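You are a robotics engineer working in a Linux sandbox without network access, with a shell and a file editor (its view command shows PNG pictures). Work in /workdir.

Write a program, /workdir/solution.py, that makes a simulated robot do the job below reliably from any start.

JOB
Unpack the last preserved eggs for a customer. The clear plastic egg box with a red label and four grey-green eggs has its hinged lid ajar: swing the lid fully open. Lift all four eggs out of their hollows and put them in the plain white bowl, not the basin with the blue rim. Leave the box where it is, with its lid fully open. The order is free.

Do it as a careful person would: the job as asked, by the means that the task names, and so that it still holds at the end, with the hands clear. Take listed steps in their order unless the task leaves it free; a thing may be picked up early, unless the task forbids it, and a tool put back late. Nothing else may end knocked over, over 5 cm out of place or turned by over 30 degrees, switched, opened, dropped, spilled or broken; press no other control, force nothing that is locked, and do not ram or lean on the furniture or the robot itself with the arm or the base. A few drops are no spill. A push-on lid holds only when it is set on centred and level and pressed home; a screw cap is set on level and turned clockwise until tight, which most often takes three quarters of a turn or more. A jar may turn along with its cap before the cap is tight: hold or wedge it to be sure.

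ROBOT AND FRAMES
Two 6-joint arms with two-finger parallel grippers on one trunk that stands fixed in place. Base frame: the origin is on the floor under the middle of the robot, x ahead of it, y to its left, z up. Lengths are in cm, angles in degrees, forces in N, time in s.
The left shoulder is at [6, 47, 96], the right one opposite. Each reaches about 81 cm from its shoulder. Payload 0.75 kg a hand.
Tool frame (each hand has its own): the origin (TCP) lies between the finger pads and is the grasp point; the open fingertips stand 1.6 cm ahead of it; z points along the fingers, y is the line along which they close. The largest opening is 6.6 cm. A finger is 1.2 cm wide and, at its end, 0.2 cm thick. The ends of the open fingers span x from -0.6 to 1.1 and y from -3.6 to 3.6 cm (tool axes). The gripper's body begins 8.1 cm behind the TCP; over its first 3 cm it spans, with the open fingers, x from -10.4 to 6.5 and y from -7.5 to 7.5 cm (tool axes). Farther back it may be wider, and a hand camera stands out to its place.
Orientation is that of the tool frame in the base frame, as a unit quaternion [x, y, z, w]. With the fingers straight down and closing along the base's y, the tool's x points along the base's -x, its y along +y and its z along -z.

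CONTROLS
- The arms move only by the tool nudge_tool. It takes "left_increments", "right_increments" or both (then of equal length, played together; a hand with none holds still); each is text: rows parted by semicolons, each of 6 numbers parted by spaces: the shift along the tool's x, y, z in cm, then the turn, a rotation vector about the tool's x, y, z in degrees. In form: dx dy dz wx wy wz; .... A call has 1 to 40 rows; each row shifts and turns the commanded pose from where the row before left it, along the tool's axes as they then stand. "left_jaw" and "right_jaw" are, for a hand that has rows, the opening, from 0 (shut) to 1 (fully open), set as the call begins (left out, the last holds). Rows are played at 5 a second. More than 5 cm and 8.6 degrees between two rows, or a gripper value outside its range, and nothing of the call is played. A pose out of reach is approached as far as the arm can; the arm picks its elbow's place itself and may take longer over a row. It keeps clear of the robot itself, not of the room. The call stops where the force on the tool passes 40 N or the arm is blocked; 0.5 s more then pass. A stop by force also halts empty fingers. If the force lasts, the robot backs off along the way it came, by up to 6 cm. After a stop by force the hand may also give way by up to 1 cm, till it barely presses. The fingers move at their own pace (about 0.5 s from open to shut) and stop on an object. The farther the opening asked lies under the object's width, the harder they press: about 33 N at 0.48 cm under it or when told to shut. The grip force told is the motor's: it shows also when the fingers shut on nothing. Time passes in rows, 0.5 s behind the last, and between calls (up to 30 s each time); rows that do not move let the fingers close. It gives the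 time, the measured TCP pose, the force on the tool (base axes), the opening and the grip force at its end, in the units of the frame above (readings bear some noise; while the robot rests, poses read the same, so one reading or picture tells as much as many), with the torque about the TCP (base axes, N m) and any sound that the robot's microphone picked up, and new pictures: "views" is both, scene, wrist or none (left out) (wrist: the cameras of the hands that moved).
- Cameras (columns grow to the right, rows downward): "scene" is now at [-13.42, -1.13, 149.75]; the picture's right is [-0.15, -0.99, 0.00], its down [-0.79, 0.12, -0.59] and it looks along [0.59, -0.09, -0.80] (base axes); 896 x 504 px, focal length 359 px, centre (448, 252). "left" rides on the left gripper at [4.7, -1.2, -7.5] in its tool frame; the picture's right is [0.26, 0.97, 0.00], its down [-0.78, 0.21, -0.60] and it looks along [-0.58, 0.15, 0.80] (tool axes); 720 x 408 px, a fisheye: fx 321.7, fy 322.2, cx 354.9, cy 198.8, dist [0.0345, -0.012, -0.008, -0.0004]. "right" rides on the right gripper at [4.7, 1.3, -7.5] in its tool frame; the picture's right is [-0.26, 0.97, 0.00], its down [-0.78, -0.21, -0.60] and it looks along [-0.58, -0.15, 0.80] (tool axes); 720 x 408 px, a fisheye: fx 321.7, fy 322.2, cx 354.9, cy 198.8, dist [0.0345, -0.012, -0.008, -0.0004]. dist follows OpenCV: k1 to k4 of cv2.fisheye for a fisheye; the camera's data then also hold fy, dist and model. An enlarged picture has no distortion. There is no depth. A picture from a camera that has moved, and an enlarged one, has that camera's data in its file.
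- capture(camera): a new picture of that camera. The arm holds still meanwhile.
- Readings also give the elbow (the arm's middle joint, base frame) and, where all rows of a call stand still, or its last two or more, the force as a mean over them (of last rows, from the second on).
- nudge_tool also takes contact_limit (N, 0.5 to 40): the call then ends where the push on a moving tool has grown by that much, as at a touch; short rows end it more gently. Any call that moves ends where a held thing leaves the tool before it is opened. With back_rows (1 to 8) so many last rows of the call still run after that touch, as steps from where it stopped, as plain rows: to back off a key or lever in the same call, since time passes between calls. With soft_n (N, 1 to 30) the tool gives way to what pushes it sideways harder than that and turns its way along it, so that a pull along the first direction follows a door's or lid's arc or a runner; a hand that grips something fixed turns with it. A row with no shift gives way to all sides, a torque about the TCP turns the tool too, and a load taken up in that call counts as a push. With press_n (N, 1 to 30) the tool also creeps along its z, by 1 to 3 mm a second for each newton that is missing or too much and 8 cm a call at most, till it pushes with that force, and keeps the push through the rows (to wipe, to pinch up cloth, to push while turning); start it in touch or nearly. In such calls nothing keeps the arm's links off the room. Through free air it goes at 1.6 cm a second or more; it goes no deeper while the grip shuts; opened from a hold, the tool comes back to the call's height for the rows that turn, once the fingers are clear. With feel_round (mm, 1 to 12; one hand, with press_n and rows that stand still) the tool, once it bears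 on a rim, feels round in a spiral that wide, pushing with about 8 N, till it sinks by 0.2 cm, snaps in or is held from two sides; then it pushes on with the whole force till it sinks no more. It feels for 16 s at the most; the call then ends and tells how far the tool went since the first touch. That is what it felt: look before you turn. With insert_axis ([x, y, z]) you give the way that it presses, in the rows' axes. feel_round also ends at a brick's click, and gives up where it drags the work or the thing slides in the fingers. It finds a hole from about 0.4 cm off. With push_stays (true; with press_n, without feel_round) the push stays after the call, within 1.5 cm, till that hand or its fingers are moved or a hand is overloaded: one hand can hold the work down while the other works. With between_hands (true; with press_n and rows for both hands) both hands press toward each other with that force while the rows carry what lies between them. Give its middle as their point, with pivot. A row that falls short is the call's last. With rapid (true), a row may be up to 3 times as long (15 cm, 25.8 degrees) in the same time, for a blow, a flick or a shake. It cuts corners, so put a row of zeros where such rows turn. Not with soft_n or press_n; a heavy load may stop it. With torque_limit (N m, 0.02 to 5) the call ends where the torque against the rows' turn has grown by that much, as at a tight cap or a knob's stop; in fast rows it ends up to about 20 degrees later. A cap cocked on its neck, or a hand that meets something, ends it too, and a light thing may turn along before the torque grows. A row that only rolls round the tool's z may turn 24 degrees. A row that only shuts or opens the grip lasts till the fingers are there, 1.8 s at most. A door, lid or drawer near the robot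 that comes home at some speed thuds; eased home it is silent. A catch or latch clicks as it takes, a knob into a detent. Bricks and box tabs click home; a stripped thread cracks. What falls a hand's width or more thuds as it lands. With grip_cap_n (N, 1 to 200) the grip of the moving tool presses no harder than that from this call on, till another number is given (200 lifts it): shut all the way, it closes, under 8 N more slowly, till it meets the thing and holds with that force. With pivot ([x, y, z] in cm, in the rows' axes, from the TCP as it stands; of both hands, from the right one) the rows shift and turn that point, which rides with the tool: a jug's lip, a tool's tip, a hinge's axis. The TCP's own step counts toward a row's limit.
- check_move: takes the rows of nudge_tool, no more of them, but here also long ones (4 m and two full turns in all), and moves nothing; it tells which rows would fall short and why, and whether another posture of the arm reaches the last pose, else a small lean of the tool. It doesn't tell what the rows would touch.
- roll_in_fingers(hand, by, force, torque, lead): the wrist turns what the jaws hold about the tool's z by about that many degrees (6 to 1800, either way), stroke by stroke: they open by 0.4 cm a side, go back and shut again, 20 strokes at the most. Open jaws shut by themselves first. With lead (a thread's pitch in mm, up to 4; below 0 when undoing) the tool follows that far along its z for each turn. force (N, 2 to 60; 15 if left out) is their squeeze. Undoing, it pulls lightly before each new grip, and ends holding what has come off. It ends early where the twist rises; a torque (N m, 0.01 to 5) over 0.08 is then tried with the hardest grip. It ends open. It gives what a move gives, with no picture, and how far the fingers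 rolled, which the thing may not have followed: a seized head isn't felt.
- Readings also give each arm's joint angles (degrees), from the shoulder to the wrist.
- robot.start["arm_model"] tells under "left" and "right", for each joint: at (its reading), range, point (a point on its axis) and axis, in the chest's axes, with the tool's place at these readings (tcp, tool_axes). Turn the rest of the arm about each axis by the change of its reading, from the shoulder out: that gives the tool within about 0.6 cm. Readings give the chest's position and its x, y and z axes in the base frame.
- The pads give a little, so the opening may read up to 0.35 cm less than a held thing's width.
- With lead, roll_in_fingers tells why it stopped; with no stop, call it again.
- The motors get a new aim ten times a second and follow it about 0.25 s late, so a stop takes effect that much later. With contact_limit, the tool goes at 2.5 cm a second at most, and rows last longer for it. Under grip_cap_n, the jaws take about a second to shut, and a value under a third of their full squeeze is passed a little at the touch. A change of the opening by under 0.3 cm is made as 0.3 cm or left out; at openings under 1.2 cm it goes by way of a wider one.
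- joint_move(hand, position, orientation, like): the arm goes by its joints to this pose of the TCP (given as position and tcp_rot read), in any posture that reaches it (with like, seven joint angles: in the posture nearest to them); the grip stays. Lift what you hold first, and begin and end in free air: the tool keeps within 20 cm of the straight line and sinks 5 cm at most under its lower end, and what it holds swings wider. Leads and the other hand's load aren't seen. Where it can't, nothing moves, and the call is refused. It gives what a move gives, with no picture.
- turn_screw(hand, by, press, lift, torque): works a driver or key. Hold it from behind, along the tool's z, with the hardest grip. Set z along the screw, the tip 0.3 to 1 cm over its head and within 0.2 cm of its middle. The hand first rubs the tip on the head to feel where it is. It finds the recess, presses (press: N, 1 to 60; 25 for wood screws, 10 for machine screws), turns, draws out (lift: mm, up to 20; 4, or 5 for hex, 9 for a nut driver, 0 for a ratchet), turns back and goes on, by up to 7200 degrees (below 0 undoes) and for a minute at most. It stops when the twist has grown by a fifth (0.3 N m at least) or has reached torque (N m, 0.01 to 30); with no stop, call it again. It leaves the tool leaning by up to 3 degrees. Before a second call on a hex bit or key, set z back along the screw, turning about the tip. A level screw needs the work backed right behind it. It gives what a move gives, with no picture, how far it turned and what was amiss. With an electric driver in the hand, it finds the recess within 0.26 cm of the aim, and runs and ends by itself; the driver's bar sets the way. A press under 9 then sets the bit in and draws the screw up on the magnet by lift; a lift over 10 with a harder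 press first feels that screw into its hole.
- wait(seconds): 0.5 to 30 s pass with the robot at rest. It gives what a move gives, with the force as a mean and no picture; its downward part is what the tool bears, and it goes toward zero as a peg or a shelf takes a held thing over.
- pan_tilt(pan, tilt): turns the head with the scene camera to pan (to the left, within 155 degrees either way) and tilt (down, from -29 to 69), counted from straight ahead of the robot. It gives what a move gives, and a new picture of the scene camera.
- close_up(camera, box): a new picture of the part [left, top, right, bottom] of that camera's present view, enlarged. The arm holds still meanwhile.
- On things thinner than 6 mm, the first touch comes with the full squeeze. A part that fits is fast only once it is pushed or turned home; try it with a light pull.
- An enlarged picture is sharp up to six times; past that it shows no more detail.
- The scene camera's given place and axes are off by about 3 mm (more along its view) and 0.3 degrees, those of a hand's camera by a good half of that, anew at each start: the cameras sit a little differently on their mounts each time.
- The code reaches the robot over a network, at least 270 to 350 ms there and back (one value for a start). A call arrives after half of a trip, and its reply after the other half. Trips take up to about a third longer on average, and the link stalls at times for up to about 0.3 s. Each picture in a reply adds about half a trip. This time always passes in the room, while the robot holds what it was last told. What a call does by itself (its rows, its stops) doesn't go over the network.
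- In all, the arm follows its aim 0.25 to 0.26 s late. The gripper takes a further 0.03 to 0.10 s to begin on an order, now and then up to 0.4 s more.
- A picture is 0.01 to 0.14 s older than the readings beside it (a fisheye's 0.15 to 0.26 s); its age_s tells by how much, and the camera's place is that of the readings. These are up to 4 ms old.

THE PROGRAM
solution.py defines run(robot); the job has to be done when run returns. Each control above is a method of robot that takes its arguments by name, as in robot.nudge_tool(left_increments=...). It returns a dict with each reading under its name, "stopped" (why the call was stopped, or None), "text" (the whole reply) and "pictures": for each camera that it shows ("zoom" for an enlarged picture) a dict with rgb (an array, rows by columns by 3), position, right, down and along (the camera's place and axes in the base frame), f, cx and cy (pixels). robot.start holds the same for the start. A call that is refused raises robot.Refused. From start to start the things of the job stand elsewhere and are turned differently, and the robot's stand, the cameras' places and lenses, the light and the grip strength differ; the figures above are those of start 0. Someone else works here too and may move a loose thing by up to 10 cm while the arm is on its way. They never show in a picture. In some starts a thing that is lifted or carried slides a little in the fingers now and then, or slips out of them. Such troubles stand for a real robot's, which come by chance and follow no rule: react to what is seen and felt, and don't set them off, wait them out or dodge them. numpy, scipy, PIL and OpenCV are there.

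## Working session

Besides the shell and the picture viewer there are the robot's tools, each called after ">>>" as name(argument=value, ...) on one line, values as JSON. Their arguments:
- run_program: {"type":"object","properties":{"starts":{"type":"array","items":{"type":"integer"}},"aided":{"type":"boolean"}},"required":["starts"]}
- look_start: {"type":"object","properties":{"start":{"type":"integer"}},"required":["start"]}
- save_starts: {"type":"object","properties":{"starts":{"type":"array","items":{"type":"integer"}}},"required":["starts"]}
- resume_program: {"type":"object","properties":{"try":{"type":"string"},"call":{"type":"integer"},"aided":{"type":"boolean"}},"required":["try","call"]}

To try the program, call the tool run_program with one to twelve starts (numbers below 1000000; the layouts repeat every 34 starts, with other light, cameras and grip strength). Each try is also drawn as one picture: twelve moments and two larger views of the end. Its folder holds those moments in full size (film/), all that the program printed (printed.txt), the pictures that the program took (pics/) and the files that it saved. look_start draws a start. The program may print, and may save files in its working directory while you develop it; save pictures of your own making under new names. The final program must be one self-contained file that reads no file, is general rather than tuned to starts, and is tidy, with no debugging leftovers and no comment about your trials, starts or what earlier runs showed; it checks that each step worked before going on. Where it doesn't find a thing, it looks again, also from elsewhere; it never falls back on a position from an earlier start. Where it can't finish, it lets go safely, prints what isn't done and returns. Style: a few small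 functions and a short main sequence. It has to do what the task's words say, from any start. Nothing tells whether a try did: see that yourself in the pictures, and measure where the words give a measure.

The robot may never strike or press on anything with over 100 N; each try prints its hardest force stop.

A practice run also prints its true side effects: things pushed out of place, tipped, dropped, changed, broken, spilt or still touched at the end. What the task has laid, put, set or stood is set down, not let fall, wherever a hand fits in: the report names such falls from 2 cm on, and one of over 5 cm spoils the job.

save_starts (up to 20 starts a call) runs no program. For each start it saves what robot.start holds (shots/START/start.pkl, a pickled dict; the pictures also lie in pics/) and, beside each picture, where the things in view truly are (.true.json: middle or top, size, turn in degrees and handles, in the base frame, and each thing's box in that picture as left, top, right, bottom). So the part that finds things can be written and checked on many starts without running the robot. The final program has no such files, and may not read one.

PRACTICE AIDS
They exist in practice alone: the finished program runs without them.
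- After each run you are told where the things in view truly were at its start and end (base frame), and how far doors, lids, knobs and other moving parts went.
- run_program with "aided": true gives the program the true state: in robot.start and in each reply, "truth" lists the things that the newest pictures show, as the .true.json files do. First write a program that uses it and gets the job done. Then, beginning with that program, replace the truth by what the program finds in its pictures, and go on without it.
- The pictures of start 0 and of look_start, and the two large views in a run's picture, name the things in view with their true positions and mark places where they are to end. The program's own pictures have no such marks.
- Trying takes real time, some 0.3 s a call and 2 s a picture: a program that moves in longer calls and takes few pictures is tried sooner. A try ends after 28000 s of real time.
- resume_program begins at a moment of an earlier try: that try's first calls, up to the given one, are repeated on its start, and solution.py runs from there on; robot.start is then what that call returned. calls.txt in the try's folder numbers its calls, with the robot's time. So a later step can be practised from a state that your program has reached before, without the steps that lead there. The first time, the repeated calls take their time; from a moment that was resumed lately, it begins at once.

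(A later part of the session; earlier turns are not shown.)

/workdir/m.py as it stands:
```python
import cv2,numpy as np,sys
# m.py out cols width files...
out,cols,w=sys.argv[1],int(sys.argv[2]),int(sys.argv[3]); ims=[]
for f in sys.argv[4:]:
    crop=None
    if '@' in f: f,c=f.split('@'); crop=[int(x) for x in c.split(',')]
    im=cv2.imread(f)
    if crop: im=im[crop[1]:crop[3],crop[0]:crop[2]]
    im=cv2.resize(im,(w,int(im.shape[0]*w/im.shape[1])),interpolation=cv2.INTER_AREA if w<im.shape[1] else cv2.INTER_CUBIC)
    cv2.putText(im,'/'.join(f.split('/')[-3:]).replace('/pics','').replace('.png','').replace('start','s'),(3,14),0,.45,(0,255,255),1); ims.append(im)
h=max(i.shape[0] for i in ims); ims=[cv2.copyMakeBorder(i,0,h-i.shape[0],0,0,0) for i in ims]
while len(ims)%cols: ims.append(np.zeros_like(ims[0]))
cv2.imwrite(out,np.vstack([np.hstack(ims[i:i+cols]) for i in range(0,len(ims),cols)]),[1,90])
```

View /tmp/final_right.png

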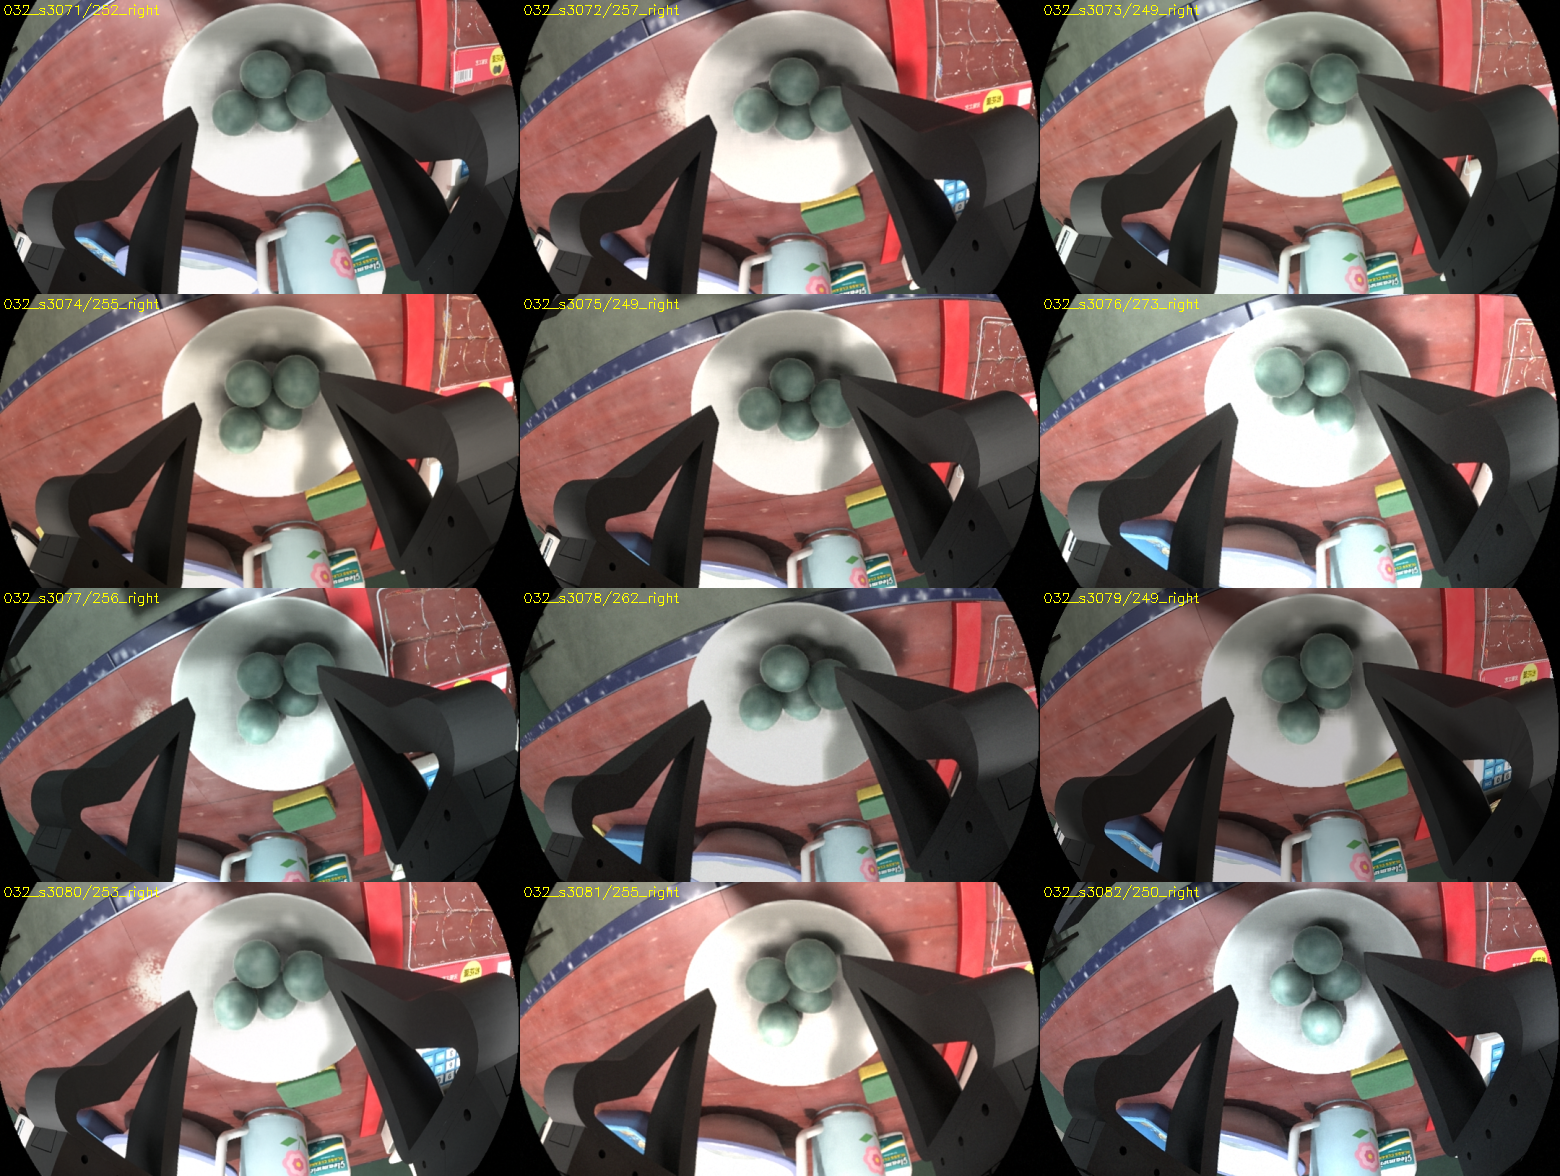

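>>> run_program(starts=[3083,3084,3085,3086,3087,3088,3089,3090,3091,3092,3093,3094])

```text
start 3083: the program ran to its end; ended at 414 s after 220 calls; force stops 0; side effects: none; picture: runs/033_start3083/film.png
truly, at the start (base frame, cm): large egg box lid middle [44.8, 16.9, 92.2], turned to 23.6 degrees (shut 0.0, open 170.0); large preserved egg middle [40.6, 16.9, 87.5], turned -91.0 degrees; noodle bowl middle [43.9, -22.7, 89.2], turned -159.0 degrees; large preserved egg middle [40.7, 11.4, 87.5], turned 90.0 degrees; large preserved egg middle [40.7, 6.1, 87.5], turned -90.0 degrees; large preserved egg middle [46.4, 11.4, 87.5], turned 90.0 degrees; large egg box middle [43.5, 16.9, 86.4], turned -90.0 degrees; sweet rice cracker pack middle [43.6, 38.1, 89.2], turned -88.0 degrees; sweet rice cracker pack middle [43.4, 38.3, 86.7], turned -92.0 degrees; sweet rice cracker pack middle [52.4, 38.6, 88.4], turned -86.0 degrees; white tray middle [46.6, 43.5, 88.7], turned -89.0 degrees; sweet rice cracker pack middle [53.4, 38.6, 86.2], turned -89.0 degrees; one key middle [64.7, 16.4, 89.6], slid to -0.0 (shut 0.0, open 0.2); bottle cap middle [66.5, 37.4, 105.3], turned -78.0 degrees; two key middle [64.7, 14.0, 89.6], slid to -0.0 (shut 0.0, open 0.2); three key middle [64.7, 11.7, 89.6], slid to -0.0 (shut 0.0, open 0.2)
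truly, at the end (base frame, cm): large egg box lid middle [56.2, 16.9, 86.4], turned to 170.0 degrees (shut 0.0, open 170.0); large preserved egg middle [41.2, -19.7, 90.6], turned 130.0 degrees; noodle bowl middle [43.9, -22.7, 89.2], turned -159.0 degrees; large preserved egg middle [46.2, -25.3, 89.9], turned -42.0 degrees; large preserved egg middle [41.4, -24.3, 89.3], turned -136.0 degrees; large preserved egg middle [44.9, -21.2, 88.1], turned -49.0 degrees; sweet rice cracker pack middle [43.6, 38.1, 89.2], turned -88.0 degrees; sweet rice cracker pack middle [43.4, 38.3, 86.7], turned -92.0 degrees; white tray middle [46.6, 43.5, 88.7], turned -89.0 degrees; milk biscuit roll middle [42.6, 67.1, 92.5], turned -90.0 degrees; milk biscuit roll middle [42.8, 63.7, 87.9], turned -90.0 degrees; sweet rice cracker pack middle [52.4, 38.6, 88.4], turned -86.0 degrees; sweet rice cracker pack middle [41.9, 74.7, 95.1], turned -168.0 degrees; egg cake pack middle [41.2, 74.6, 92.3], turned -88.0 degrees; sweet rice cracker pack middle [53.4, 38.6, 86.2], turned -89.0 degrees; milk biscuit roll middle [42.2, 70.5, 87.9], turned -90.0 degrees
truly, parts that move: large egg box lid turns from 0 (shut) to 170 (open) degrees: 23.6 at the start, 23.6 to 170 on the way, 170 at the end; one key slides from 0 (shut) to 2 (open) mm: -0 at the start, -0 to -0 on the way, -0 at the end; two key slides from 0 (shut) to 2 (open) mm: -0 at the start, -0 to -0 on the way, -0 at the end; three key slides from 0 (shut) to 2 (open) mm: -0 at the start, -0 to -0 on the way, -0 at the end; cash drawer slides from 0 (shut) to 330 (open) mm: 0 at the start, 0 to 0 on the way, 0 at the end; four key slides from 0 (shut) to 2 (open) mm: -0 at the start, -0 to -0 on the way, -0 at the end;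 five key slides from 0 (shut) to 2 (open) mm: -0 at the start, -0 to -0 on the way, -0 at the end; seven key slides from 0 (shut) to 2 (open) mm: -0 at the start, -0 to -0 on the way, -0 at the end

start 3084: the program ran to its end; ended at 386 s after 202 calls; force stops 0; side effects: none; picture: runs/033_start3084/film.png
truly, at the start (base frame, cm): large egg box lid middle [49.8, 11.9, 92.2], turned to 23.6 degrees (shut 0.0, open 170.0); large preserved egg middle [45.6, 11.9, 87.5], turned -91.0 degrees; noodle bowl middle [50.8, -33.7, 89.2], turned 91.0 degrees; large preserved egg middle [45.7, 6.5, 87.5], turned 90.0 degrees; large preserved egg middle [45.7, 1.1, 87.5], turned -90.0 degrees; large preserved egg middle [51.4, 6.5, 87.5], turned 90.0 degrees; sweet rice cracker pack middle [46.9, 69.8, 95.1], turned -168.0 degrees; egg cake pack middle [46.2, 69.6, 92.3], turned -88.0 degrees; milk biscuit roll middle [47.6, 62.1, 92.5], turned -90.0 degrees; milk biscuit roll middle [47.2, 65.5, 87.9], turned -90.0 degrees; milk biscuit roll middle [47.2, 73.2, 87.9], turned -89.0 degrees; milk biscuit roll middle [47.8, 58.7, 87.9], turned -90.0 degrees; sesame biscuit roll middle [47.6, 81.0, 87.9], turned -87.0 degrees; sweet rice cracker pack middle [55.8, 73.0, 95.0], turned -174.0 degrees; egg cake pack middle [56.2, 72.2, 92.3], turned 2.0 degrees; large egg box middle [48.5, 11.9, 86.4], turned -90.0 degrees
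truly, at the end (base frame, cm): large egg box lid middle [61.4, 12.0, 86.4], turned to 170.0 degrees (shut 0.0, open 170.0); large preserved egg middle [50.7, -37.5, 90.3], turned -81.0 degrees; noodle bowl middle [50.8, -33.7, 89.2], turned 91.0 degrees; large preserved egg middle [50.6, -30.3, 90.1], turned -90.0 degrees; large preserved egg middle [47.9, -33.9, 89.3], turned -93.0 degrees; large preserved egg middle [52.7, -33.9, 88.2], turned -92.0 degrees; milk biscuit roll middle [47.6, 62.1, 92.5], turned -90.0 degrees; sweet rice cracker pack middle [48.6, 33.1, 89.2], turned -88.0 degrees; milk biscuit roll middle [47.8, 58.7, 87.9], turned -90.0 degrees; white tray middle [51.6, 38.5, 88.7], turned -89.0 degrees; sweet rice cracker pack middle [48.4, 33.3, 86.7], turned -92.0 degrees; sweet rice cracker pack middle [46.9, 69.8, 95.1], turned -168.0 degrees; egg cake pack middle [46.2, 69.6, 92.3], turned -88.0 degrees; milk biscuit roll middle [47.2, 65.5, 87.9], turned -90.0 degrees; sweet rice cracker pack middle [57.4, 33.6, 88.4], turned -86.0 degrees; milk biscuit roll middle [47.2, 73.2, 87.9], turned -89.0 degrees
truly, parts that move: large egg box lid turns from 0 (shut) to 170 (open) degrees: 23.6 at the start, 23.6 to 170 on the way, 170 at the end; cash drawer slides from 0 (shut) to 330 (open) mm: 0 at the start, 0 to 0 on the way, 0 at the end; one key slides from 0 (shut) to 2 (open) mm: -0 at the start, -0 to -0 on the way, -0 at the end; two key slides from 0 (shut) to 2 (open) mm: -0 at the start, -0 to -0 on the way, -0 at the end; three key slides from 0 (shut) to 2 (open) mm: -0 at the start, -0 to -0 on the way, -0 at the end; four key slides from 0 (shut) to 2 (open) mm: -0 at the start, -0 to -0 on the way, -0 at the end; five key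 slides from 0 (shut) to 2 (open) mm: -0 at the start, -0 to -0 on the way, -0 at the end; seven key slides from 0 (shut) to 2 (open) mm: -0 at the start, -0 to -0 on the way, -0 at the end

start 3085: the program ran to its end; ended at 419 s after 220 calls; force stops 0; side effects: none; picture: runs/033_start3085/film.png
truly, at the start (base frame, cm): large egg box lid middle [44.8, 11.9, 92.2], turned to 23.6 degrees (shut 0.0, open 170.0); large preserved egg middle [40.6, 11.9, 87.5], turned -91.0 degrees; noodle bowl middle [45.4, -32.0, 89.2], turned -123.0 degrees; large preserved egg middle [40.7, 6.4, 87.5], turned 90.0 degrees; large preserved egg middle [40.7, 1.1, 87.5], turned -90.0 degrees; large preserved egg middle [46.4, 6.4, 87.5], turned 90.0 degrees; large egg box middle [43.5, 11.9, 86.4], turned -90.0 degrees; sweet rice cracker pack middle [43.6, 33.1, 89.2], turned -88.0 degrees; sweet rice cracker pack middle [43.4, 33.3, 86.7], turned -92.0 degrees; white tray middle [46.6, 38.5, 88.7], turned -89.0 degrees; sweet rice cracker pack middle [52.4, 33.6, 88.4], turned -86.0 degrees; sweet rice cracker pack middle [53.4, 33.6, 86.2], turned -89.0 degrees; one key middle [64.7, 11.4, 89.6], slid to -0.0 (shut 0.0, open 0.2); two key middle [64.7, 9.0, 89.6], slid to -0.0 (shut 0.0, open 0.2); three key middle [64.7, 6.7, 89.6], slid to -0.0 (shut 0.0, open 0.2)
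truly, at the end (base frame, cm): large egg box lid middle [56.6, 12.2, 86.9], turned to 170.0 degrees (shut 0.0, open 170.0); large preserved egg middle [48.7, -29.9, 90.5], turned -145.0 degrees; noodle bowl middle [45.4, -32.0, 89.2], turned -123.0 degrees; large preserved egg middle [42.5, -34.1, 90.0], turned 37.0 degrees; large preserved egg middle [47.0, -34.1, 89.0], turned 145.0 degrees; large preserved egg middle [44.6, -30.3, 88.2], turned 1.0 degrees; milk biscuit roll middle [42.6, 62.1, 92.5], turned -90.0 degrees; sweet rice cracker pack middle [43.6, 33.1, 89.2], turned -88.0 degrees; milk biscuit roll middle [42.8, 58.7, 87.9], turned -90.0 degrees; white tray middle [46.6, 38.5, 88.7], turned -89.0 degrees; sweet rice cracker pack middle [43.4, 33.3, 86.7], turned -92.0 degrees; sweet rice cracker pack middle [41.9, 69.7, 95.1], turned -168.0 degrees; egg cake pack middle [41.2, 69.6, 92.3], turned -88.0 degrees; milk biscuit roll middle [42.2, 65.5, 87.9], turned -90.0 degrees; sweet rice cracker pack middle [52.4, 33.6, 88.4], turned -86.0 degrees; sweet rice cracker pack middle [53.4, 33.6, 86.2], turned -89.0 degrees
truly, parts that move: large egg box lid turns from 0 (shut) to 170 (open) degrees: 23.6 at the start, 23.6 to 170 on the way, 170 at the end; one key slides from 0 (shut) to 2 (open) mm: -0 at the start, -0 to -0 on the way, -0 at the end; two key slides from 0 (shut) to 2 (open) mm: -0 at the start, -0 to -0 on the way, -0 at the end; three key slides from 0 (shut) to 2 (open) mm: -0 at the start, -0 to -0 on the way, -0 at the end; cash drawer slides from 0 (shut) to 330 (open) mm: 0 at the start, 0 to 0 on the way, 0 at the end; four key slides from 0 (shut) to 2 (open) mm: -0 at the start, -0 to -0 on the way, -0 at the end; five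 key slides from 0 (shut) to 2 (open) mm: -0 at the start, -0 to -0 on the way, -0 at the end; seven key slides from 0 (shut) to 2 (open) mm: -0 at the start, -0 to -0 on the way, -0 at the end

start 3086: the program ran to its end; ended at 407 s after 220 calls; force stops 0; side effects: none; picture: runs/033_start3086/film.png
truly, at the start (base frame, cm): large egg box lid middle [44.8, 16.9, 92.2], turned to 23.6 degrees (shut 0.0, open 170.0); large preserved egg middle [40.6, 16.9, 87.5], turned -91.0 degrees; noodle bowl middle [42.9, -10.0, 89.2], turned -5.0 degrees; large preserved egg middle [40.7, 11.5, 87.5], turned 90.0 degrees; large preserved egg middle [40.7, 6.1, 87.5], turned -90.0 degrees; large preserved egg middle [46.4, 11.5, 87.5], turned 90.0 degrees; large egg box middle [43.5, 16.9, 86.4], turned -90.0 degrees; sweet rice cracker pack middle [43.6, 38.1, 89.2], turned -88.0 degrees; sweet rice cracker pack middle [43.4, 38.3, 86.7], turned -92.0 degrees; sweet rice cracker pack middle [52.4, 38.6, 88.4], turned -86.0 degrees; white tray middle [46.6, 43.5, 88.7], turned -89.0 degrees; sweet rice cracker pack middle [53.4, 38.6, 86.2], turned -89.0 degrees; bottle cap middle [66.5, 37.4, 105.3], turned -78.0 degrees; one key middle [64.6, 16.4, 89.6], slid to -0.0 (shut 0.0, open 0.2); two key middle [64.6, 14.1, 89.6], slid to -0.0 (shut 0.0, open 0.2); three key middle [64.6, 11.7, 89.6], slid to -0.0 (shut 0.0, open 0.2)
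truly, at the end (base frame, cm): large egg box lid middle [56.0, 17.1, 86.4], turned to 170.0 degrees (shut 0.0, open 170.0); large preserved egg middle [44.8, -6.7, 90.3], turned -116.0 degrees; noodle bowl middle [42.9, -10.0, 89.2], turned -5.0 degrees; large preserved egg middle [41.0, -13.2, 90.2], turned 64.0 degrees; large preserved egg middle [45.1, -11.3, 88.9], turned 175.0 degrees; large preserved egg middle [41.1, -8.9, 88.3], turned 9.0 degrees; sweet rice cracker pack middle [43.6, 38.1, 89.2], turned -88.0 degrees; sweet rice cracker pack middle [43.4, 38.3, 86.7], turned -92.0 degrees; white tray middle [46.6, 43.5, 88.7], turned -89.0 degrees; milk biscuit roll middle [42.6, 67.1, 92.5], turned -90.0 degrees; milk biscuit roll middle [42.8, 63.7, 87.9], turned -90.0 degrees; sweet rice cracker pack middle [52.4, 38.6, 88.4], turned -86.0 degrees; sweet rice cracker pack middle [41.9, 74.8, 95.1], turned -168.0 degrees; sweet rice cracker pack middle [53.4, 38.6, 86.2], turned -89.0 degrees; egg cake pack middle [41.2, 74.6, 92.3], turned -88.0 degrees; milk biscuit roll middle [42.2, 70.5, 87.9], turned -90.0 degrees
truly, parts that move: large egg box lid turns from 0 (shut) to 170 (open) degrees: 23.6 at the start, 23.6 to 170 on the way, 170 at the end; one key slides from 0 (shut) to 2 (open) mm: -0 at the start, -0 to -0 on the way, -0 at the end; two key slides from 0 (shut) to 2 (open) mm: -0 at the start, -0 to -0 on the way, -0 at the end; three key slides from 0 (shut) to 2 (open) mm: -0 at the start, -0 to -0 on the way, -0 at the end; cash drawer slides from 0 (shut) to 330 (open) mm: 0 at the start, 0 to 0 on the way, 0 at the end; four key slides from 0 (shut) to 2 (open) mm: -0 at the start, -0 to -0 on the way, -0 at the end; five key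 slides from 0 (shut) to 2 (open) mm: -0 at the start, -0 to -0 on the way, -0 at the end; seven key slides from 0 (shut) to 2 (open) mm: -0 at the start, -0 to -0 on the way, -0 at the end

start 3087: the program ran to its end; ended at 418 s after 225 calls; force stops 0; side effects: large preserved egg was let fall 2 cm into its place; picture: runs/033_start3087/film.png
truly, at the start (base frame, cm): large egg box lid middle [44.8, 16.9, 92.2], turned to 23.6 degrees (shut 0.0, open 170.0); large preserved egg middle [40.6, 16.9, 87.5], turned -91.0 degrees; noodle bowl middle [48.1, -19.0, 89.2], turned 99.0 degrees; large preserved egg middle [40.7, 11.5, 87.5], turned 90.0 degrees; large preserved egg middle [40.7, 6.1, 87.5], turned -90.0 degrees; large preserved egg middle [46.4, 11.5, 87.5], turned 90.0 degrees; sweet rice cracker pack middle [43.6, 38.1, 89.2], turned -88.0 degrees; sweet rice cracker pack middle [43.4, 38.3, 86.7], turned -92.0 degrees; large egg box middle [43.5, 16.9, 86.4], turned -90.0 degrees; white tray middle [46.6, 43.5, 88.7], turned -89.0 degrees; sweet rice cracker pack middle [52.4, 38.6, 88.4], turned -86.0 degrees; sweet rice cracker pack middle [53.4, 38.6, 86.2], turned -89.0 degrees; bottle cap middle [66.5, 37.4, 105.3], turned -78.0 degrees; bottle cap middle [66.3, 44.1, 105.3], turned -112.0 degrees; milk tea bottle middle [66.5, 37.4, 95.4], turned -78.0 degrees; one key middle [64.6, 16.4, 89.6], slid to -0.0 (shut 0.0, open 0.2)
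truly, at the end (base frame, cm): large egg box lid middle [55.0, 17.3, 86.4], turned to 170.0 degrees (shut 0.0, open 170.0); large preserved egg middle [49.0, -23.0, 90.4], turned 101.0 degrees; noodle bowl middle [47.9, -19.3, 89.2], turned 98.0 degrees; large preserved egg middle [47.0, -15.7, 90.1], turned -74.0 degrees; large preserved egg middle [45.4, -20.1, 89.3], turned 172.0 degrees; large preserved egg middle [49.8, -18.9, 88.2], turned 73.0 degrees; sweet rice cracker pack middle [43.6, 38.1, 89.2], turned -88.0 degrees; sweet rice cracker pack middle [43.4, 38.3, 86.7], turned -92.0 degrees; white tray middle [46.6, 43.5, 88.7], turned -89.0 degrees; milk biscuit roll middle [42.6, 67.1, 92.5], turned -90.0 degrees; milk biscuit roll middle [42.8, 63.7, 87.9], turned -90.0 degrees; sweet rice cracker pack middle [52.4, 38.6, 88.4], turned -86.0 degrees; sweet rice cracker pack middle [41.9, 74.8, 95.1], turned -168.0 degrees; egg cake pack middle [41.2, 74.6, 92.3], turned -88.0 degrees; milk biscuit roll middle [42.2, 70.5, 87.9], turned -90.0 degrees; sweet rice cracker pack middle [53.4, 38.6, 86.2], turned -89.0 degrees
truly, parts that move: large egg box lid turns from 0 (shut) to 170 (open) degrees: 23.6 at the start, 23.6 to 170 on the way, 170 at the end; one key slides from 0 (shut) to 2 (open) mm: -0 at the start, -0 to -0 on the way, -0 at the end; cash drawer slides from 0 (shut) to 330 (open) mm: 0 at the start, 0 to 0 on the way, 0 at the end; two key slides from 0 (shut) to 2 (open) mm: -0 at the start, -0 to -0 on the way, -0 at the end; three key slides from 0 (shut) to 2 (open) mm: -0 at the start, -0 to -0 on the way, -0 at the end; four key slides from 0 (shut) to 2 (open) mm: -0 at the start, -0 to -0 on the way, -0 at the end; five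 key slides from 0 (shut) to 2 (open) mm: -0 at the start, -0 to -0 on the way, -0 at the end; seven key slides from 0 (shut) to 2 (open) mm: -0 at the start, -0 to -0 on the way, -0 at the end

start 3088: the program ran to its end; ended at 415 s after 222 calls; force stops 0; side effects: none; picture: runs/033_start3088/film.png
truly, at the start (base frame, cm): large egg box lid middle [39.8, 21.9, 92.2], turned to 23.6 degrees (shut 0.0, open 170.0); large preserved egg middle [35.6, 21.9, 87.5], turned -91.0 degrees; noodle bowl middle [42.1, -14.1, 89.2], turned -87.0 degrees; large preserved egg middle [35.7, 16.5, 87.5], turned 90.0 degrees; large preserved egg middle [35.7, 11.1, 87.5], turned -90.0 degrees; large preserved egg middle [41.4, 16.5, 87.5], turned 90.0 degrees; sweet rice cracker pack middle [38.6, 43.1, 89.2], turned -88.0 degrees; large egg box middle [38.5, 21.9, 86.4], turned -90.0 degrees; sweet rice cracker pack middle [38.4, 43.3, 86.7], turned -92.0 degrees; sweet rice cracker pack middle [47.4, 43.6, 88.4], turned -86.0 degrees; white tray middle [41.6, 48.5, 88.7], turned -89.0 degrees; bottle cap middle [61.5, 42.4, 105.3], turned -78.0 degrees; sweet rice cracker pack middle [48.4, 43.6, 86.2], turned -89.0 degrees; bottle cap middle [61.3, 49.1, 105.3], turned -112.0 degrees; one key middle [59.6, 21.4, 89.6], slid to -0.0 (shut 0.0, open 0.2); two key middle [59.6, 19.1, 89.6], slid to -0.0 (shut 0.0, open 0.2)
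truly, at the end (base frame, cm): large egg box lid middle [50.6, 22.4, 86.4], turned to 170.0 degrees (shut 0.0, open 170.0); large preserved egg middle [44.4, -17.2, 90.3], turned 162.0 degrees; noodle bowl middle [42.1, -14.1, 89.2], turned -86.0 degrees; large preserved egg middle [39.6, -11.5, 90.1], turned -16.0 degrees; large preserved egg middle [39.9, -16.1, 89.4], turned -129.0 degrees; large preserved egg middle [43.5, -13.2, 88.1], turned -62.0 degrees; sweet rice cracker pack middle [38.6, 43.1, 89.2], turned -88.0 degrees; sweet rice cracker pack middle [38.4, 43.3, 86.7], turned -92.0 degrees; white tray middle [41.6, 48.5, 88.7], turned -89.0 degrees; sweet rice cracker pack middle [47.4, 43.6, 88.4], turned -86.0 degrees; sweet rice cracker pack middle [48.4, 43.6, 86.2], turned -89.0 degrees; bottle cap middle [61.5, 42.4, 105.3], turned -78.0 degrees; bottle cap middle [61.3, 49.1, 105.3], turned -112.0 degrees; milk biscuit roll middle [37.6, 72.1, 92.5], turned -90.0 degrees; large egg box middle [37.5, 22.8, 86.8], turned -92.0 degrees; milk biscuit roll middle [37.8, 68.7, 87.9], turned -90.0 degrees
truly, parts that move: large egg box lid turns from 0 (shut) to 170 (open) degrees: 23.6 at the start, 23.6 to 170 on the way, 170 at the end; one key slides from 0 (shut) to 2 (open) mm: -0 at the start, -0 to -0 on the way, -0 at the end; two key slides from 0 (shut) to 2 (open) mm: -0 at the start, -0 to -0 on the way, -0 at the end; cash drawer slides from 0 (shut) to 330 (open) mm: 0 at the start, 0 to 0 on the way, 0 at the end; three key slides from 0 (shut) to 2 (open) mm: -0 at the start, -0 to -0 on the way, -0 at the end; four key slides from 0 (shut) to 2 (open) mm: -0 at the start, -0 to -0 on the way, -0 at the end; five key slides from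 0 (shut) to 2 (open) mm: -0 at the start, -0 to -0 on the way, -0 at the end; seven key slides from 0 (shut) to 2 (open) mm: -0 at the start, -0 to -0 on the way, -0 at the end

start 3089: the program ran to its end; ended at 417 s after 220 calls; force stops 0; side effects: none; picture: runs/033_start3089/film.png
truly, at the start (base frame, cm): large egg box lid middle [44.8, 11.9, 92.2], turned to 23.6 degrees (shut 0.0, open 170.0); large preserved egg middle [40.6, 11.9, 87.5], turned -91.0 degrees; noodle bowl middle [43.7, -22.6, 89.2], turned -67.0 degrees; large preserved egg middle [40.7, 6.4, 87.5], turned 90.0 degrees; large preserved egg middle [40.7, 1.1, 87.5], turned -90.0 degrees; large preserved egg middle [46.4, 6.4, 87.5], turned 90.0 degrees; large egg box middle [43.5, 11.9, 86.4], turned -90.0 degrees; sweet rice cracker pack middle [43.6, 33.1, 89.2], turned -88.0 degrees; sweet rice cracker pack middle [43.4, 33.3, 86.7], turned -92.0 degrees; white tray middle [46.6, 38.5, 88.7], turned -89.0 degrees; sweet rice cracker pack middle [52.4, 33.6, 88.4], turned -86.0 degrees; sweet rice cracker pack middle [53.4, 33.6, 86.2], turned -89.0 degrees; reset key middle [64.6, 2.0, 89.6], slid to -0.0 (shut 0.0, open 0.2); one key middle [64.7, 11.4, 89.6], slid to -0.0 (shut 0.0, open 0.2); add key middle [64.6, 4.3, 89.6], slid to -0.0 (shut 0.0, open 0.2); two key middle [64.7, 9.0, 89.6], slid to -0.0 (shut 0.0, open 0.2)
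truly, at the end (base frame, cm): large egg box lid middle [56.4, 12.3, 86.4], turned to 170.0 degrees (shut 0.0, open 170.0); large preserved egg middle [40.5, -20.6, 90.3], turned 153.0 degrees; noodle bowl middle [43.7, -22.6, 89.2], turned -67.0 degrees; large preserved egg middle [46.7, -24.6, 90.1], turned -12.0 degrees; large preserved egg middle [42.1, -25.0, 89.2], turned -62.0 degrees; large preserved egg middle [44.6, -20.9, 88.2], turned -23.0 degrees; milk biscuit roll middle [42.6, 62.1, 92.5], turned -90.0 degrees; sweet rice cracker pack middle [43.6, 33.1, 89.2], turned -88.0 degrees; white tray middle [46.6, 38.5, 88.7], turned -89.0 degrees; milk biscuit roll middle [42.8, 58.7, 87.9], turned -90.0 degrees; sweet rice cracker pack middle [43.4, 33.3, 86.7], turned -92.0 degrees; sweet rice cracker pack middle [41.9, 69.7, 95.1], turned -168.0 degrees; egg cake pack middle [41.2, 69.6, 92.3], turned -88.0 degrees; milk biscuit roll middle [42.2, 65.5, 87.9], turned -90.0 degrees; sweet rice cracker pack middle [52.4, 33.6, 88.4], turned -86.0 degrees; sweet rice cracker pack middle [53.4, 33.6, 86.2], turned -89.0 degrees
truly, parts that move: large egg box lid turns from 0 (shut) to 170 (open) degrees: 23.6 at the start, 23.6 to 170 on the way, 170 at the end; reset key slides from 0 (shut) to 2 (open) mm: -0 at the start, -0 to -0 on the way, -0 at the end; one key slides from 0 (shut) to 2 (open) mm: -0 at the start, -0 to -0 on the way, -0 at the end; add key slides from 0 (shut) to 2 (open) mm: -0 at the start, -0 to -0 on the way, -0 at the end; two key slides from 0 (shut) to 2 (open) mm: -0 at the start, -0 to -0 on the way, -0 at the end; cash drawer slides from 0 (shut) to 330 (open) mm: 0 at the start, 0 to 0 on the way, 0 at the end; three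 key slides from 0 (shut) to 2 (open) mm: -0 at the start, -0 to -0 on the way, -0 at the end; four key slides from 0 (shut) to 2 (open) mm: -0 at the start, -0 to -0 on the way, -0 at the end

start 3090: the program ran to its end; ended at 417 s after 222 calls; force stops 0; side effects: none; picture: runs/033_start3090/film.png
truly, at the start (base frame, cm): large egg box lid middle [44.8, 16.9, 92.2], turned to 23.6 degrees (shut 0.0, open 170.0); large preserved egg middle [40.6, 16.9, 87.5], turned -91.0 degrees; noodle bowl middle [49.7, -24.3, 89.2], turned -177.0 degrees; large preserved egg middle [40.7, 11.5, 87.5], turned 90.0 degrees; large preserved egg middle [40.7, 6.1, 87.5], turned -90.0 degrees; large preserved egg middle [46.4, 11.5, 87.5], turned 90.0 degrees; sweet rice cracker pack middle [43.6, 38.1, 89.2], turned -88.0 degrees; sweet rice cracker pack middle [43.4, 38.3, 86.7], turned -92.0 degrees; large egg box middle [43.5, 16.9, 86.4], turned -90.0 degrees; white tray middle [46.6, 43.5, 88.7], turned -89.0 degrees; sweet rice cracker pack middle [52.4, 38.6, 88.4], turned -86.0 degrees; sweet rice cracker pack middle [53.4, 38.6, 86.2], turned -89.0 degrees; bottle cap middle [66.5, 37.4, 105.3], turned -78.0 degrees; bottle cap middle [66.3, 44.1, 105.3], turned -112.0 degrees; milk tea bottle middle [66.5, 37.4, 95.4], turned -78.0 degrees; one key middle [64.6, 16.4, 89.6], slid to -0.0 (shut 0.0, open 0.2)
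truly, at the end (base frame, cm): large egg box lid middle [56.1, 16.9, 86.4], turned to 170.0 degrees (shut 0.0, open 170.0); large preserved egg middle [49.4, -28.2, 90.5], turned -99.0 degrees; noodle bowl middle [49.7, -24.3, 89.2], turned -177.0 degrees; large preserved egg middle [49.8, -20.7, 90.1], turned -81.0 degrees; large preserved egg middle [46.7, -24.5, 89.4], turned 176.0 degrees; large preserved egg middle [51.4, -24.6, 88.0], turned -95.0 degrees; sweet rice cracker pack middle [43.6, 38.1, 89.2], turned -88.0 degrees; sweet rice cracker pack middle [43.4, 38.3, 86.7], turned -92.0 degrees; white tray middle [46.6, 43.5, 88.7], turned -89.0 degrees; milk biscuit roll middle [42.6, 67.1, 92.5], turned -90.0 degrees; milk biscuit roll middle [42.8, 63.7, 87.9], turned -90.0 degrees; sweet rice cracker pack middle [52.4, 38.6, 88.4], turned -86.0 degrees; sweet rice cracker pack middle [41.9, 74.8, 95.1], turned -168.0 degrees; egg cake pack middle [41.2, 74.6, 92.3], turned -88.0 degrees; sweet rice cracker pack middle [53.4, 38.6, 86.2], turned -89.0 degrees; milk biscuit roll middle [42.2, 70.5, 87.9], turned -90.0 degrees
truly, parts that move: large egg box lid turns from 0 (shut) to 170 (open) degrees: 23.6 at the start, 23.6 to 170 on the way, 170 at the end; one key slides from 0 (shut) to 2 (open) mm: -0 at the start, -0 to -0 on the way, -0 at the end; two key slides from 0 (shut) to 2 (open) mm: -0 at the start, -0 to -0 on the way, -0 at the end; cash drawer slides from 0 (shut) to 330 (open) mm: 0 at the start, 0 to 0 on the way, 0 at the end; three key slides from 0 (shut) to 2 (open) mm: -0 at the start, -0 to -0 on the way, -0 at the end; four key slides from 0 (shut) to 2 (open) mm: -0 at the start, -0 to -0 on the way, -0 at the end; five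 key slides from 0 (shut) to 2 (open) mm: -0 at the start, -0 to -0 on the way, -0 at the end; seven key slides from 0 (shut) to 2 (open) mm: -0 at the start, -0 to -0 on the way, -0 at the end

start 3091: the program ran to its end; ended at 408 s after 223 calls; force stops 0; side effects: none; picture: runs/033_start3091/film.png
truly, at the start (base frame, cm): large egg box lid middle [44.8, 21.9, 92.2], turned to 23.6 degrees (shut 0.0, open 170.0); large preserved egg middle [40.6, 21.9, 87.5], turned -91.0 degrees; noodle bowl middle [44.2, -19.8, 89.2], turned 100.0 degrees; large preserved egg middle [40.7, 16.5, 87.5], turned 90.0 degrees; large preserved egg middle [40.7, 11.1, 87.5], turned -90.0 degrees; large preserved egg middle [46.4, 16.5, 87.5], turned 90.0 degrees; sweet rice cracker pack middle [43.6, 43.1, 89.2], turned -88.0 degrees; large egg box middle [43.5, 21.9, 86.4], turned -90.0 degrees; sweet rice cracker pack middle [43.4, 43.3, 86.7], turned -92.0 degrees; white tray middle [46.6, 48.5, 88.7], turned -89.0 degrees; sweet rice cracker pack middle [52.4, 43.6, 88.4], turned -86.0 degrees; sweet rice cracker pack middle [53.4, 43.6, 86.2], turned -89.0 degrees; bottle cap middle [66.5, 42.4, 105.3], turned -78.0 degrees; one key middle [64.6, 21.4, 89.6], slid to -0.0 (shut 0.0, open 0.2); bottle cap middle [66.3, 49.1, 105.3], turned -112.0 degrees; two key middle [64.6, 19.1, 89.6], slid to -0.0 (shut 0.0, open 0.2)
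truly, at the end (base frame, cm): large egg box lid middle [56.2, 21.8, 86.4], turned to 170.0 degrees (shut 0.0, open 170.0); large preserved egg middle [44.3, -23.6, 90.6], turned 93.0 degrees; noodle bowl middle [43.9, -19.5, 89.2], turned 98.0 degrees; large preserved egg middle [43.1, -16.2, 89.8], turned -85.0 degrees; large preserved egg middle [41.1, -20.2, 89.3], turned -174.0 degrees; large preserved egg middle [45.8, -19.8, 88.2], turned 98.0 degrees; sweet rice cracker pack middle [43.6, 43.1, 89.2], turned -88.0 degrees; sweet rice cracker pack middle [43.4, 43.3, 86.7], turned -92.0 degrees; white tray middle [46.6, 48.5, 88.7], turned -89.0 degrees; sweet rice cracker pack middle [52.4, 43.6, 88.4], turned -86.0 degrees; milk biscuit roll middle [42.6, 72.1, 92.5], turned -90.0 degrees; milk biscuit roll middle [42.8, 68.7, 87.9], turned -90.0 degrees; sweet rice cracker pack middle [53.4, 43.6, 86.2], turned -89.0 degrees; large egg box middle [43.1, 22.2, 86.8], turned -92.0 degrees; bottle cap middle [66.3, 49.1, 105.3], turned -112.0 degrees; bottle cap middle [66.5, 42.4, 105.3], turned -78.0 degrees
truly, parts that move: large egg box lid turns from 0 (shut) to 170 (open) degrees: 23.6 at the start, 23.6 to 170 on the way, 170 at the end; one key slides from 0 (shut) to 2 (open) mm: -0 at the start, -0 to -0 on the way, -0 at the end; two key slides from 0 (shut) to 2 (open) mm: -0 at the start, -0 to -0 on the way, -0 at the end; three key slides from 0 (shut) to 2 (open) mm: -0 at the start, -0 to -0 on the way, -0 at the end; cash drawer slides from 0 (shut) to 330 (open) mm: 0 at the start, 0 to 0 on the way, 0 at the end; add key slides from 0 (shut) to 2 (open) mm: -0 at the start, -0 to -0 on the way, -0 at the end; four key slides from 0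 (shut) to 2 (open) mm: -0 at the start, -0 to -0 on the way, -0 at the end; five key slides from 0 (shut) to 2 (open) mm: -0 at the start, -0 to -0 on the way, -0 at the end

start 3092: the program ran to its end; ended at 418 s after 225 calls; force stops 0; side effects: none; picture: runs/033_start3092/film.png
truly, at the start (base frame, cm): large egg box lid middle [49.8, 16.9, 92.2], turned to 23.6 degrees (shut 0.0, open 170.0); large preserved egg middle [45.6, 16.9, 87.5], turned -91.0 degrees; noodle bowl middle [48.8, -14.7, 89.2], turned 118.0 degrees; large preserved egg middle [45.7, 11.5, 87.5], turned 90.0 degrees; large preserved egg middle [45.7, 6.1, 87.5], turned -90.0 degrees; large preserved egg middle [51.4, 11.5, 87.5], turned 90.0 degrees; large egg box middle [48.5, 16.9, 86.4], turned -90.0 degrees; sweet rice cracker pack middle [48.6, 38.1, 89.2], turned -88.0 degrees; sweet rice cracker pack middle [48.4, 38.3, 86.7], turned -92.0 degrees; white tray middle [51.6, 43.5, 88.7], turned -89.0 degrees; sweet rice cracker pack middle [57.4, 38.6, 88.4], turned -86.0 degrees; sweet rice cracker pack middle [58.4, 38.6, 86.2], turned -89.0 degrees
truly, at the end (base frame, cm): large egg box lid middle [61.4, 17.0, 86.4], turned to 170.0 degrees (shut 0.0, open 170.0); large preserved egg middle [49.6, -10.7, 90.8], turned -98.0 degrees; noodle bowl middle [48.8, -14.7, 89.2], turned 118.0 degrees; large preserved egg middle [48.2, -18.0, 89.7], turned 82.0 degrees; large preserved egg middle [51.2, -14.5, 88.6], turned 165.0 degrees; large preserved egg middle [46.6, -13.7, 88.6], turned 20.0 degrees; sweet rice cracker pack middle [48.6, 38.1, 89.2], turned -88.0 degrees; sweet rice cracker pack middle [48.4, 38.3, 86.7], turned -92.0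 degrees; white tray middle [51.6, 43.5, 88.7], turned -89.0 degrees; milk biscuit roll middle [47.6, 67.1, 92.5], turned -90.0 degrees; milk biscuit roll middle [47.8, 63.7, 87.9], turned -90.0 degrees; sweet rice cracker pack middle [46.9, 74.8, 95.1], turned -168.0 degrees; sweet rice cracker pack middle [57.4, 38.6, 88.4], turned -86.0 degrees; egg cake pack middle [46.2, 74.6, 92.3], turned -88.0 degrees; milk biscuit roll middle [47.2, 70.5, 87.9], turned -90.0 degrees; sweet rice cracker pack middle [58.4, 38.6, 86.2], turned -89.0 degrees
truly, parts that move: large egg box lid turns from 0 (shut) to 170 (open) degrees: 23.6 at the start, 23.6 to 170 on the way, 170 at the end; one key slides from 0 (shut) to 2 (open) mm: -0 at the start, -0 to -0 on the way, -0 at the end; two key slides from 0 (shut) to 2 (open) mm: -0 at the start, -0 to -0 on the way, -0 at the end; cash drawer slides from 0 (shut) to 330 (open) mm: 0 at the start, 0 to 0 on the way, 0 at the end; three key slides from 0 (shut) to 2 (open) mm: -0 at the start, -0 to -0 on the way, -0 at the end; four key slides from 0 (shut) to 2 (open) mm: -0 at the start, -0 to -0 on the way, -0 at the end; five key slides from 0 (shut) to 2 (open) mm: -0 at the start, -0 to -0 on the way, -0 at the end; seven key slides from 0 (shut) to 2 (open) mm: -0 at the start, -0 to -0 on the way, -0 at the end

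start 3093: the program ran to its end; ended at 424 s after 220 calls; force stops 0; side effects: none; picture: runs/033_start3093/film.png
truly, at the start (base frame, cm): large egg box lid middle [44.8, 16.9, 92.2], turned to 23.6 degrees (shut 0.0, open 170.0); large preserved egg middle [40.6, 16.9, 87.5], turned -91.0 degrees; noodle bowl middle [49.7, -21.8, 89.2], turned 111.0 degrees; large preserved egg middle [40.7, 11.5, 87.5], turned 90.0 degrees; large preserved egg middle [40.7, 6.1, 87.5], turned -90.0 degrees; large preserved egg middle [46.4, 11.5, 87.5], turned 90.0 degrees; large egg box middle [43.5, 16.9, 86.4], turned -90.0 degrees; sweet rice cracker pack middle [43.6, 38.1, 89.2], turned -88.0 degrees; sweet rice cracker pack middle [43.4, 38.3, 86.7], turned -92.0 degrees; white tray middle [46.6, 43.5, 88.7], turned -89.0 degrees; sweet rice cracker pack middle [52.4, 38.6, 88.4], turned -86.0 degrees; sweet rice cracker pack middle [53.4, 38.6, 86.2], turned -89.0 degrees; bottle cap middle [66.5, 37.4, 105.3], turned -78.0 degrees; one key middle [64.6, 16.4, 89.6], slid to -0.0 (shut 0.0, open 0.2); two key middle [64.6, 14.1, 89.6], slid to -0.0 (shut 0.0, open 0.2); three key middle [64.6, 11.7, 89.6], slid to -0.0 (shut 0.0, open 0.2)
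truly, at the end (base frame, cm): large egg box lid middle [56.2, 17.2, 86.4], turned to 170.0 degrees (shut 0.0, open 170.0); large preserved egg middle [49.2, -25.6, 90.4], turned -85.0 degrees; noodle bowl middle [49.7, -21.8, 89.2], turned 111.0 degrees; large preserved egg middle [49.8, -18.3, 90.1], turned -94.0 degrees; large preserved egg middle [46.8, -21.8, 89.3], turned 178.0 degrees; large preserved egg middle [51.5, -22.2, 88.2], turned 6.0 degrees; sweet rice cracker pack middle [43.6, 38.1, 89.2], turned -88.0 degrees; sweet rice cracker pack middle [43.4, 38.3, 86.7], turned -92.0 degrees; white tray middle [46.6, 43.5, 88.7], turned -89.0 degrees; milk biscuit roll middle [42.6, 67.1, 92.5], turned -90.0 degrees; milk biscuit roll middle [42.8, 63.7, 87.9], turned -90.0 degrees; sweet rice cracker pack middle [52.4, 38.6, 88.4], turned -86.0 degrees; sweet rice cracker pack middle [41.9, 74.8, 95.1], turned -168.0 degrees; egg cake pack middle [41.2, 74.6, 92.3], turned -88.0 degrees; sweet rice cracker pack middle [53.4, 38.6, 86.2], turned -89.0 degrees; milk biscuit roll middle [42.2, 70.5, 87.9], turned -90.0 degrees
truly, parts that move: large egg box lid turns from 0 (shut) to 170 (open) degrees: 23.6 at the start, 23.6 to 170 on the way, 170 at the end; one key slides from 0 (shut) to 2 (open) mm: -0 at the start, -0 to -0 on the way, -0 at the end; two key slides from 0 (shut) to 2 (open) mm: -0 at the start, -0 to -0 on the way, -0 at the end; three key slides from 0 (shut) to 2 (open) mm: -0 at the start, -0 to -0 on the way, -0 at the end; cash drawer slides from 0 (shut) to 330 (open) mm: 0 at the start, 0 to 0 on the way, 0 at the end; four key slides from 0 (shut) to 2 (open) mm: -0 at the start, -0 to -0 on the way, -0 at the end; five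 key slides from 0 (shut) to 2 (open) mm: -0 at the start, -0 to -0 on the way, -0 at the end; seven key slides from 0 (shut) to 2 (open) mm: -0 at the start, -0 to -0 on the way, -0 at the end

start 3094: the program ran to its end; ended at 412 s after 220 calls; force stops 0; side effects: none; picture: runs/033_start3094/film.png
truly, at the start (base frame, cm): large egg box lid middle [44.8, 16.9, 92.2], turned to 23.6 degrees (shut 0.0, open 170.0); large preserved egg middle [40.6, 16.9, 87.5], turned -91.0 degrees; noodle bowl middle [44.5, -12.7, 89.2], turned 56.0 degrees; large preserved egg middle [40.7, 11.5, 87.5], turned 90.0 degrees; large preserved egg middle [40.7, 6.1, 87.5], turned -90.0 degrees; large preserved egg middle [46.4, 11.5, 87.5], turned 90.0 degrees; large egg box middle [43.5, 16.9, 86.4], turned -90.0 degrees; sweet rice cracker pack middle [43.6, 38.1, 89.2], turned -88.0 degrees; sweet rice cracker pack middle [43.4, 38.3, 86.7], turned -92.0 degrees; white tray middle [46.6, 43.5, 88.7], turned -89.0 degrees; sweet rice cracker pack middle [52.4, 38.6, 88.4], turned -86.0 degrees; sweet rice cracker pack middle [53.4, 38.6, 86.2], turned -89.0 degrees; bottle cap middle [66.5, 37.4, 105.3], turned -78.0 degrees; one key middle [64.6, 16.4, 89.6], slid to -0.0 (shut 0.0, open 0.2); two key middle [64.6, 14.1, 89.6], slid to -0.0 (shut 0.0, open 0.2); three key middle [64.6, 11.7, 89.6], slid to -0.0 (shut 0.0, open 0.2)
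truly, at the end (base frame, cm): large egg box lid middle [56.1, 17.4, 86.4], turned to 170.0 degrees (shut 0.0, open 170.0); large preserved egg middle [43.2, -9.0, 90.5], turned 118.0 degrees; noodle bowl middle [44.5, -12.7, 89.2], turned 56.0 degrees; large preserved egg middle [45.5, -16.1, 90.1], turned -65.0 degrees; large preserved egg middle [41.7, -13.5, 89.4], turned -127.0 degrees; large preserved egg middle [46.0, -11.8, 88.1], turned 54.0 degrees; sweet rice cracker pack middle [43.6, 38.1, 89.2], turned -88.0 degrees; sweet rice cracker pack middle [43.4, 38.3, 86.7], turned -92.0 degrees; white tray middle [46.6, 43.5, 88.7], turned -89.0 degrees; milk biscuit roll middle [42.6, 67.1, 92.5], turned -90.0 degrees; milk biscuit roll middle [42.8, 63.7, 87.9], turned -90.0 degrees; sweet rice cracker pack middle [52.4, 38.6, 88.4], turned -86.0 degrees; sweet rice cracker pack middle [41.9, 74.8, 95.1], turned -168.0 degrees; sweet rice cracker pack middle [53.4, 38.6, 86.2], turned -89.0 degrees; egg cake pack middle [41.2, 74.6, 92.3], turned -88.0 degrees; milk biscuit roll middle [42.2, 70.5, 87.9], turned -90.0 degrees
truly, parts that move: large egg box lid turns from 0 (shut) to 170 (open) degrees: 23.6 at the start, 23.6 to 170 on the way, 170 at the end; one key slides from 0 (shut) to 2 (open) mm: -0 at the start, -0 to -0 on the way, -0 at the end; two key slides from 0 (shut) to 2 (open) mm: -0 at the start, -0 to -0 on the way, -0 at the end; three key slides from 0 (shut) to 2 (open) mm: -0 at the start, -0 to -0 on the way, -0 at the end; cash drawer slides from 0 (shut) to 330 (open) mm: 0 at the start, 0 to 0 on the way, 0 at the end; four key slides from 0 (shut) to 2 (open) mm: -0 at the start, -0 to -0 on the way, -0 at the end; five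 key slides from 0 (shut) to 2 (open) mm: -0 at the start, -0 to -0 on the way, -0 at the end; seven key slides from 0 (shut) to 2 (open) mm: -0 at the start, -0 to -0 on the way, -0 at the end
```

```bash
cd /workdir && for d in runs/033_*; do echo "$d: $(cat $d/printed.txt | tr '\n' '|')"; done; Z=""; R=""; for d in runs/033_*; do Z="$Z $(ls $d/pics/*_zoom.png | tail -1)"; R="$R $(ls $d/pics/*_right.png | tail -1)"; done; python m.py /tmp/final_zoom.png 3 520 $Z; python m.py /tmp/final_right.png 3 520 $R; head -5 runs/033_start3087/calls.txt | cut -c1-250; grep -n "capture\|right_jaw" runs/033_start3087/calls.txt | cut -c1-110 | grep -n "right" | head -120 | tail -70
```

```text
runs/033_start3083: 
runs/033_start3084: 
runs/033_start3085: 
runs/033_start3086: 
runs/033_start3087: 
runs/033_start3088: 
runs/033_start3089: 
runs/033_start3090: 
runs/033_start3091: 
runs/033_start3092: 
runs/033_start3093: 
runs/033_start3094: 
1 2.3 s nudge_tool
2 3.9 s nudge_tool
3 5.3 s pan_tilt
4 7.3 s pan_tilt
5 9.4 s close_up
```

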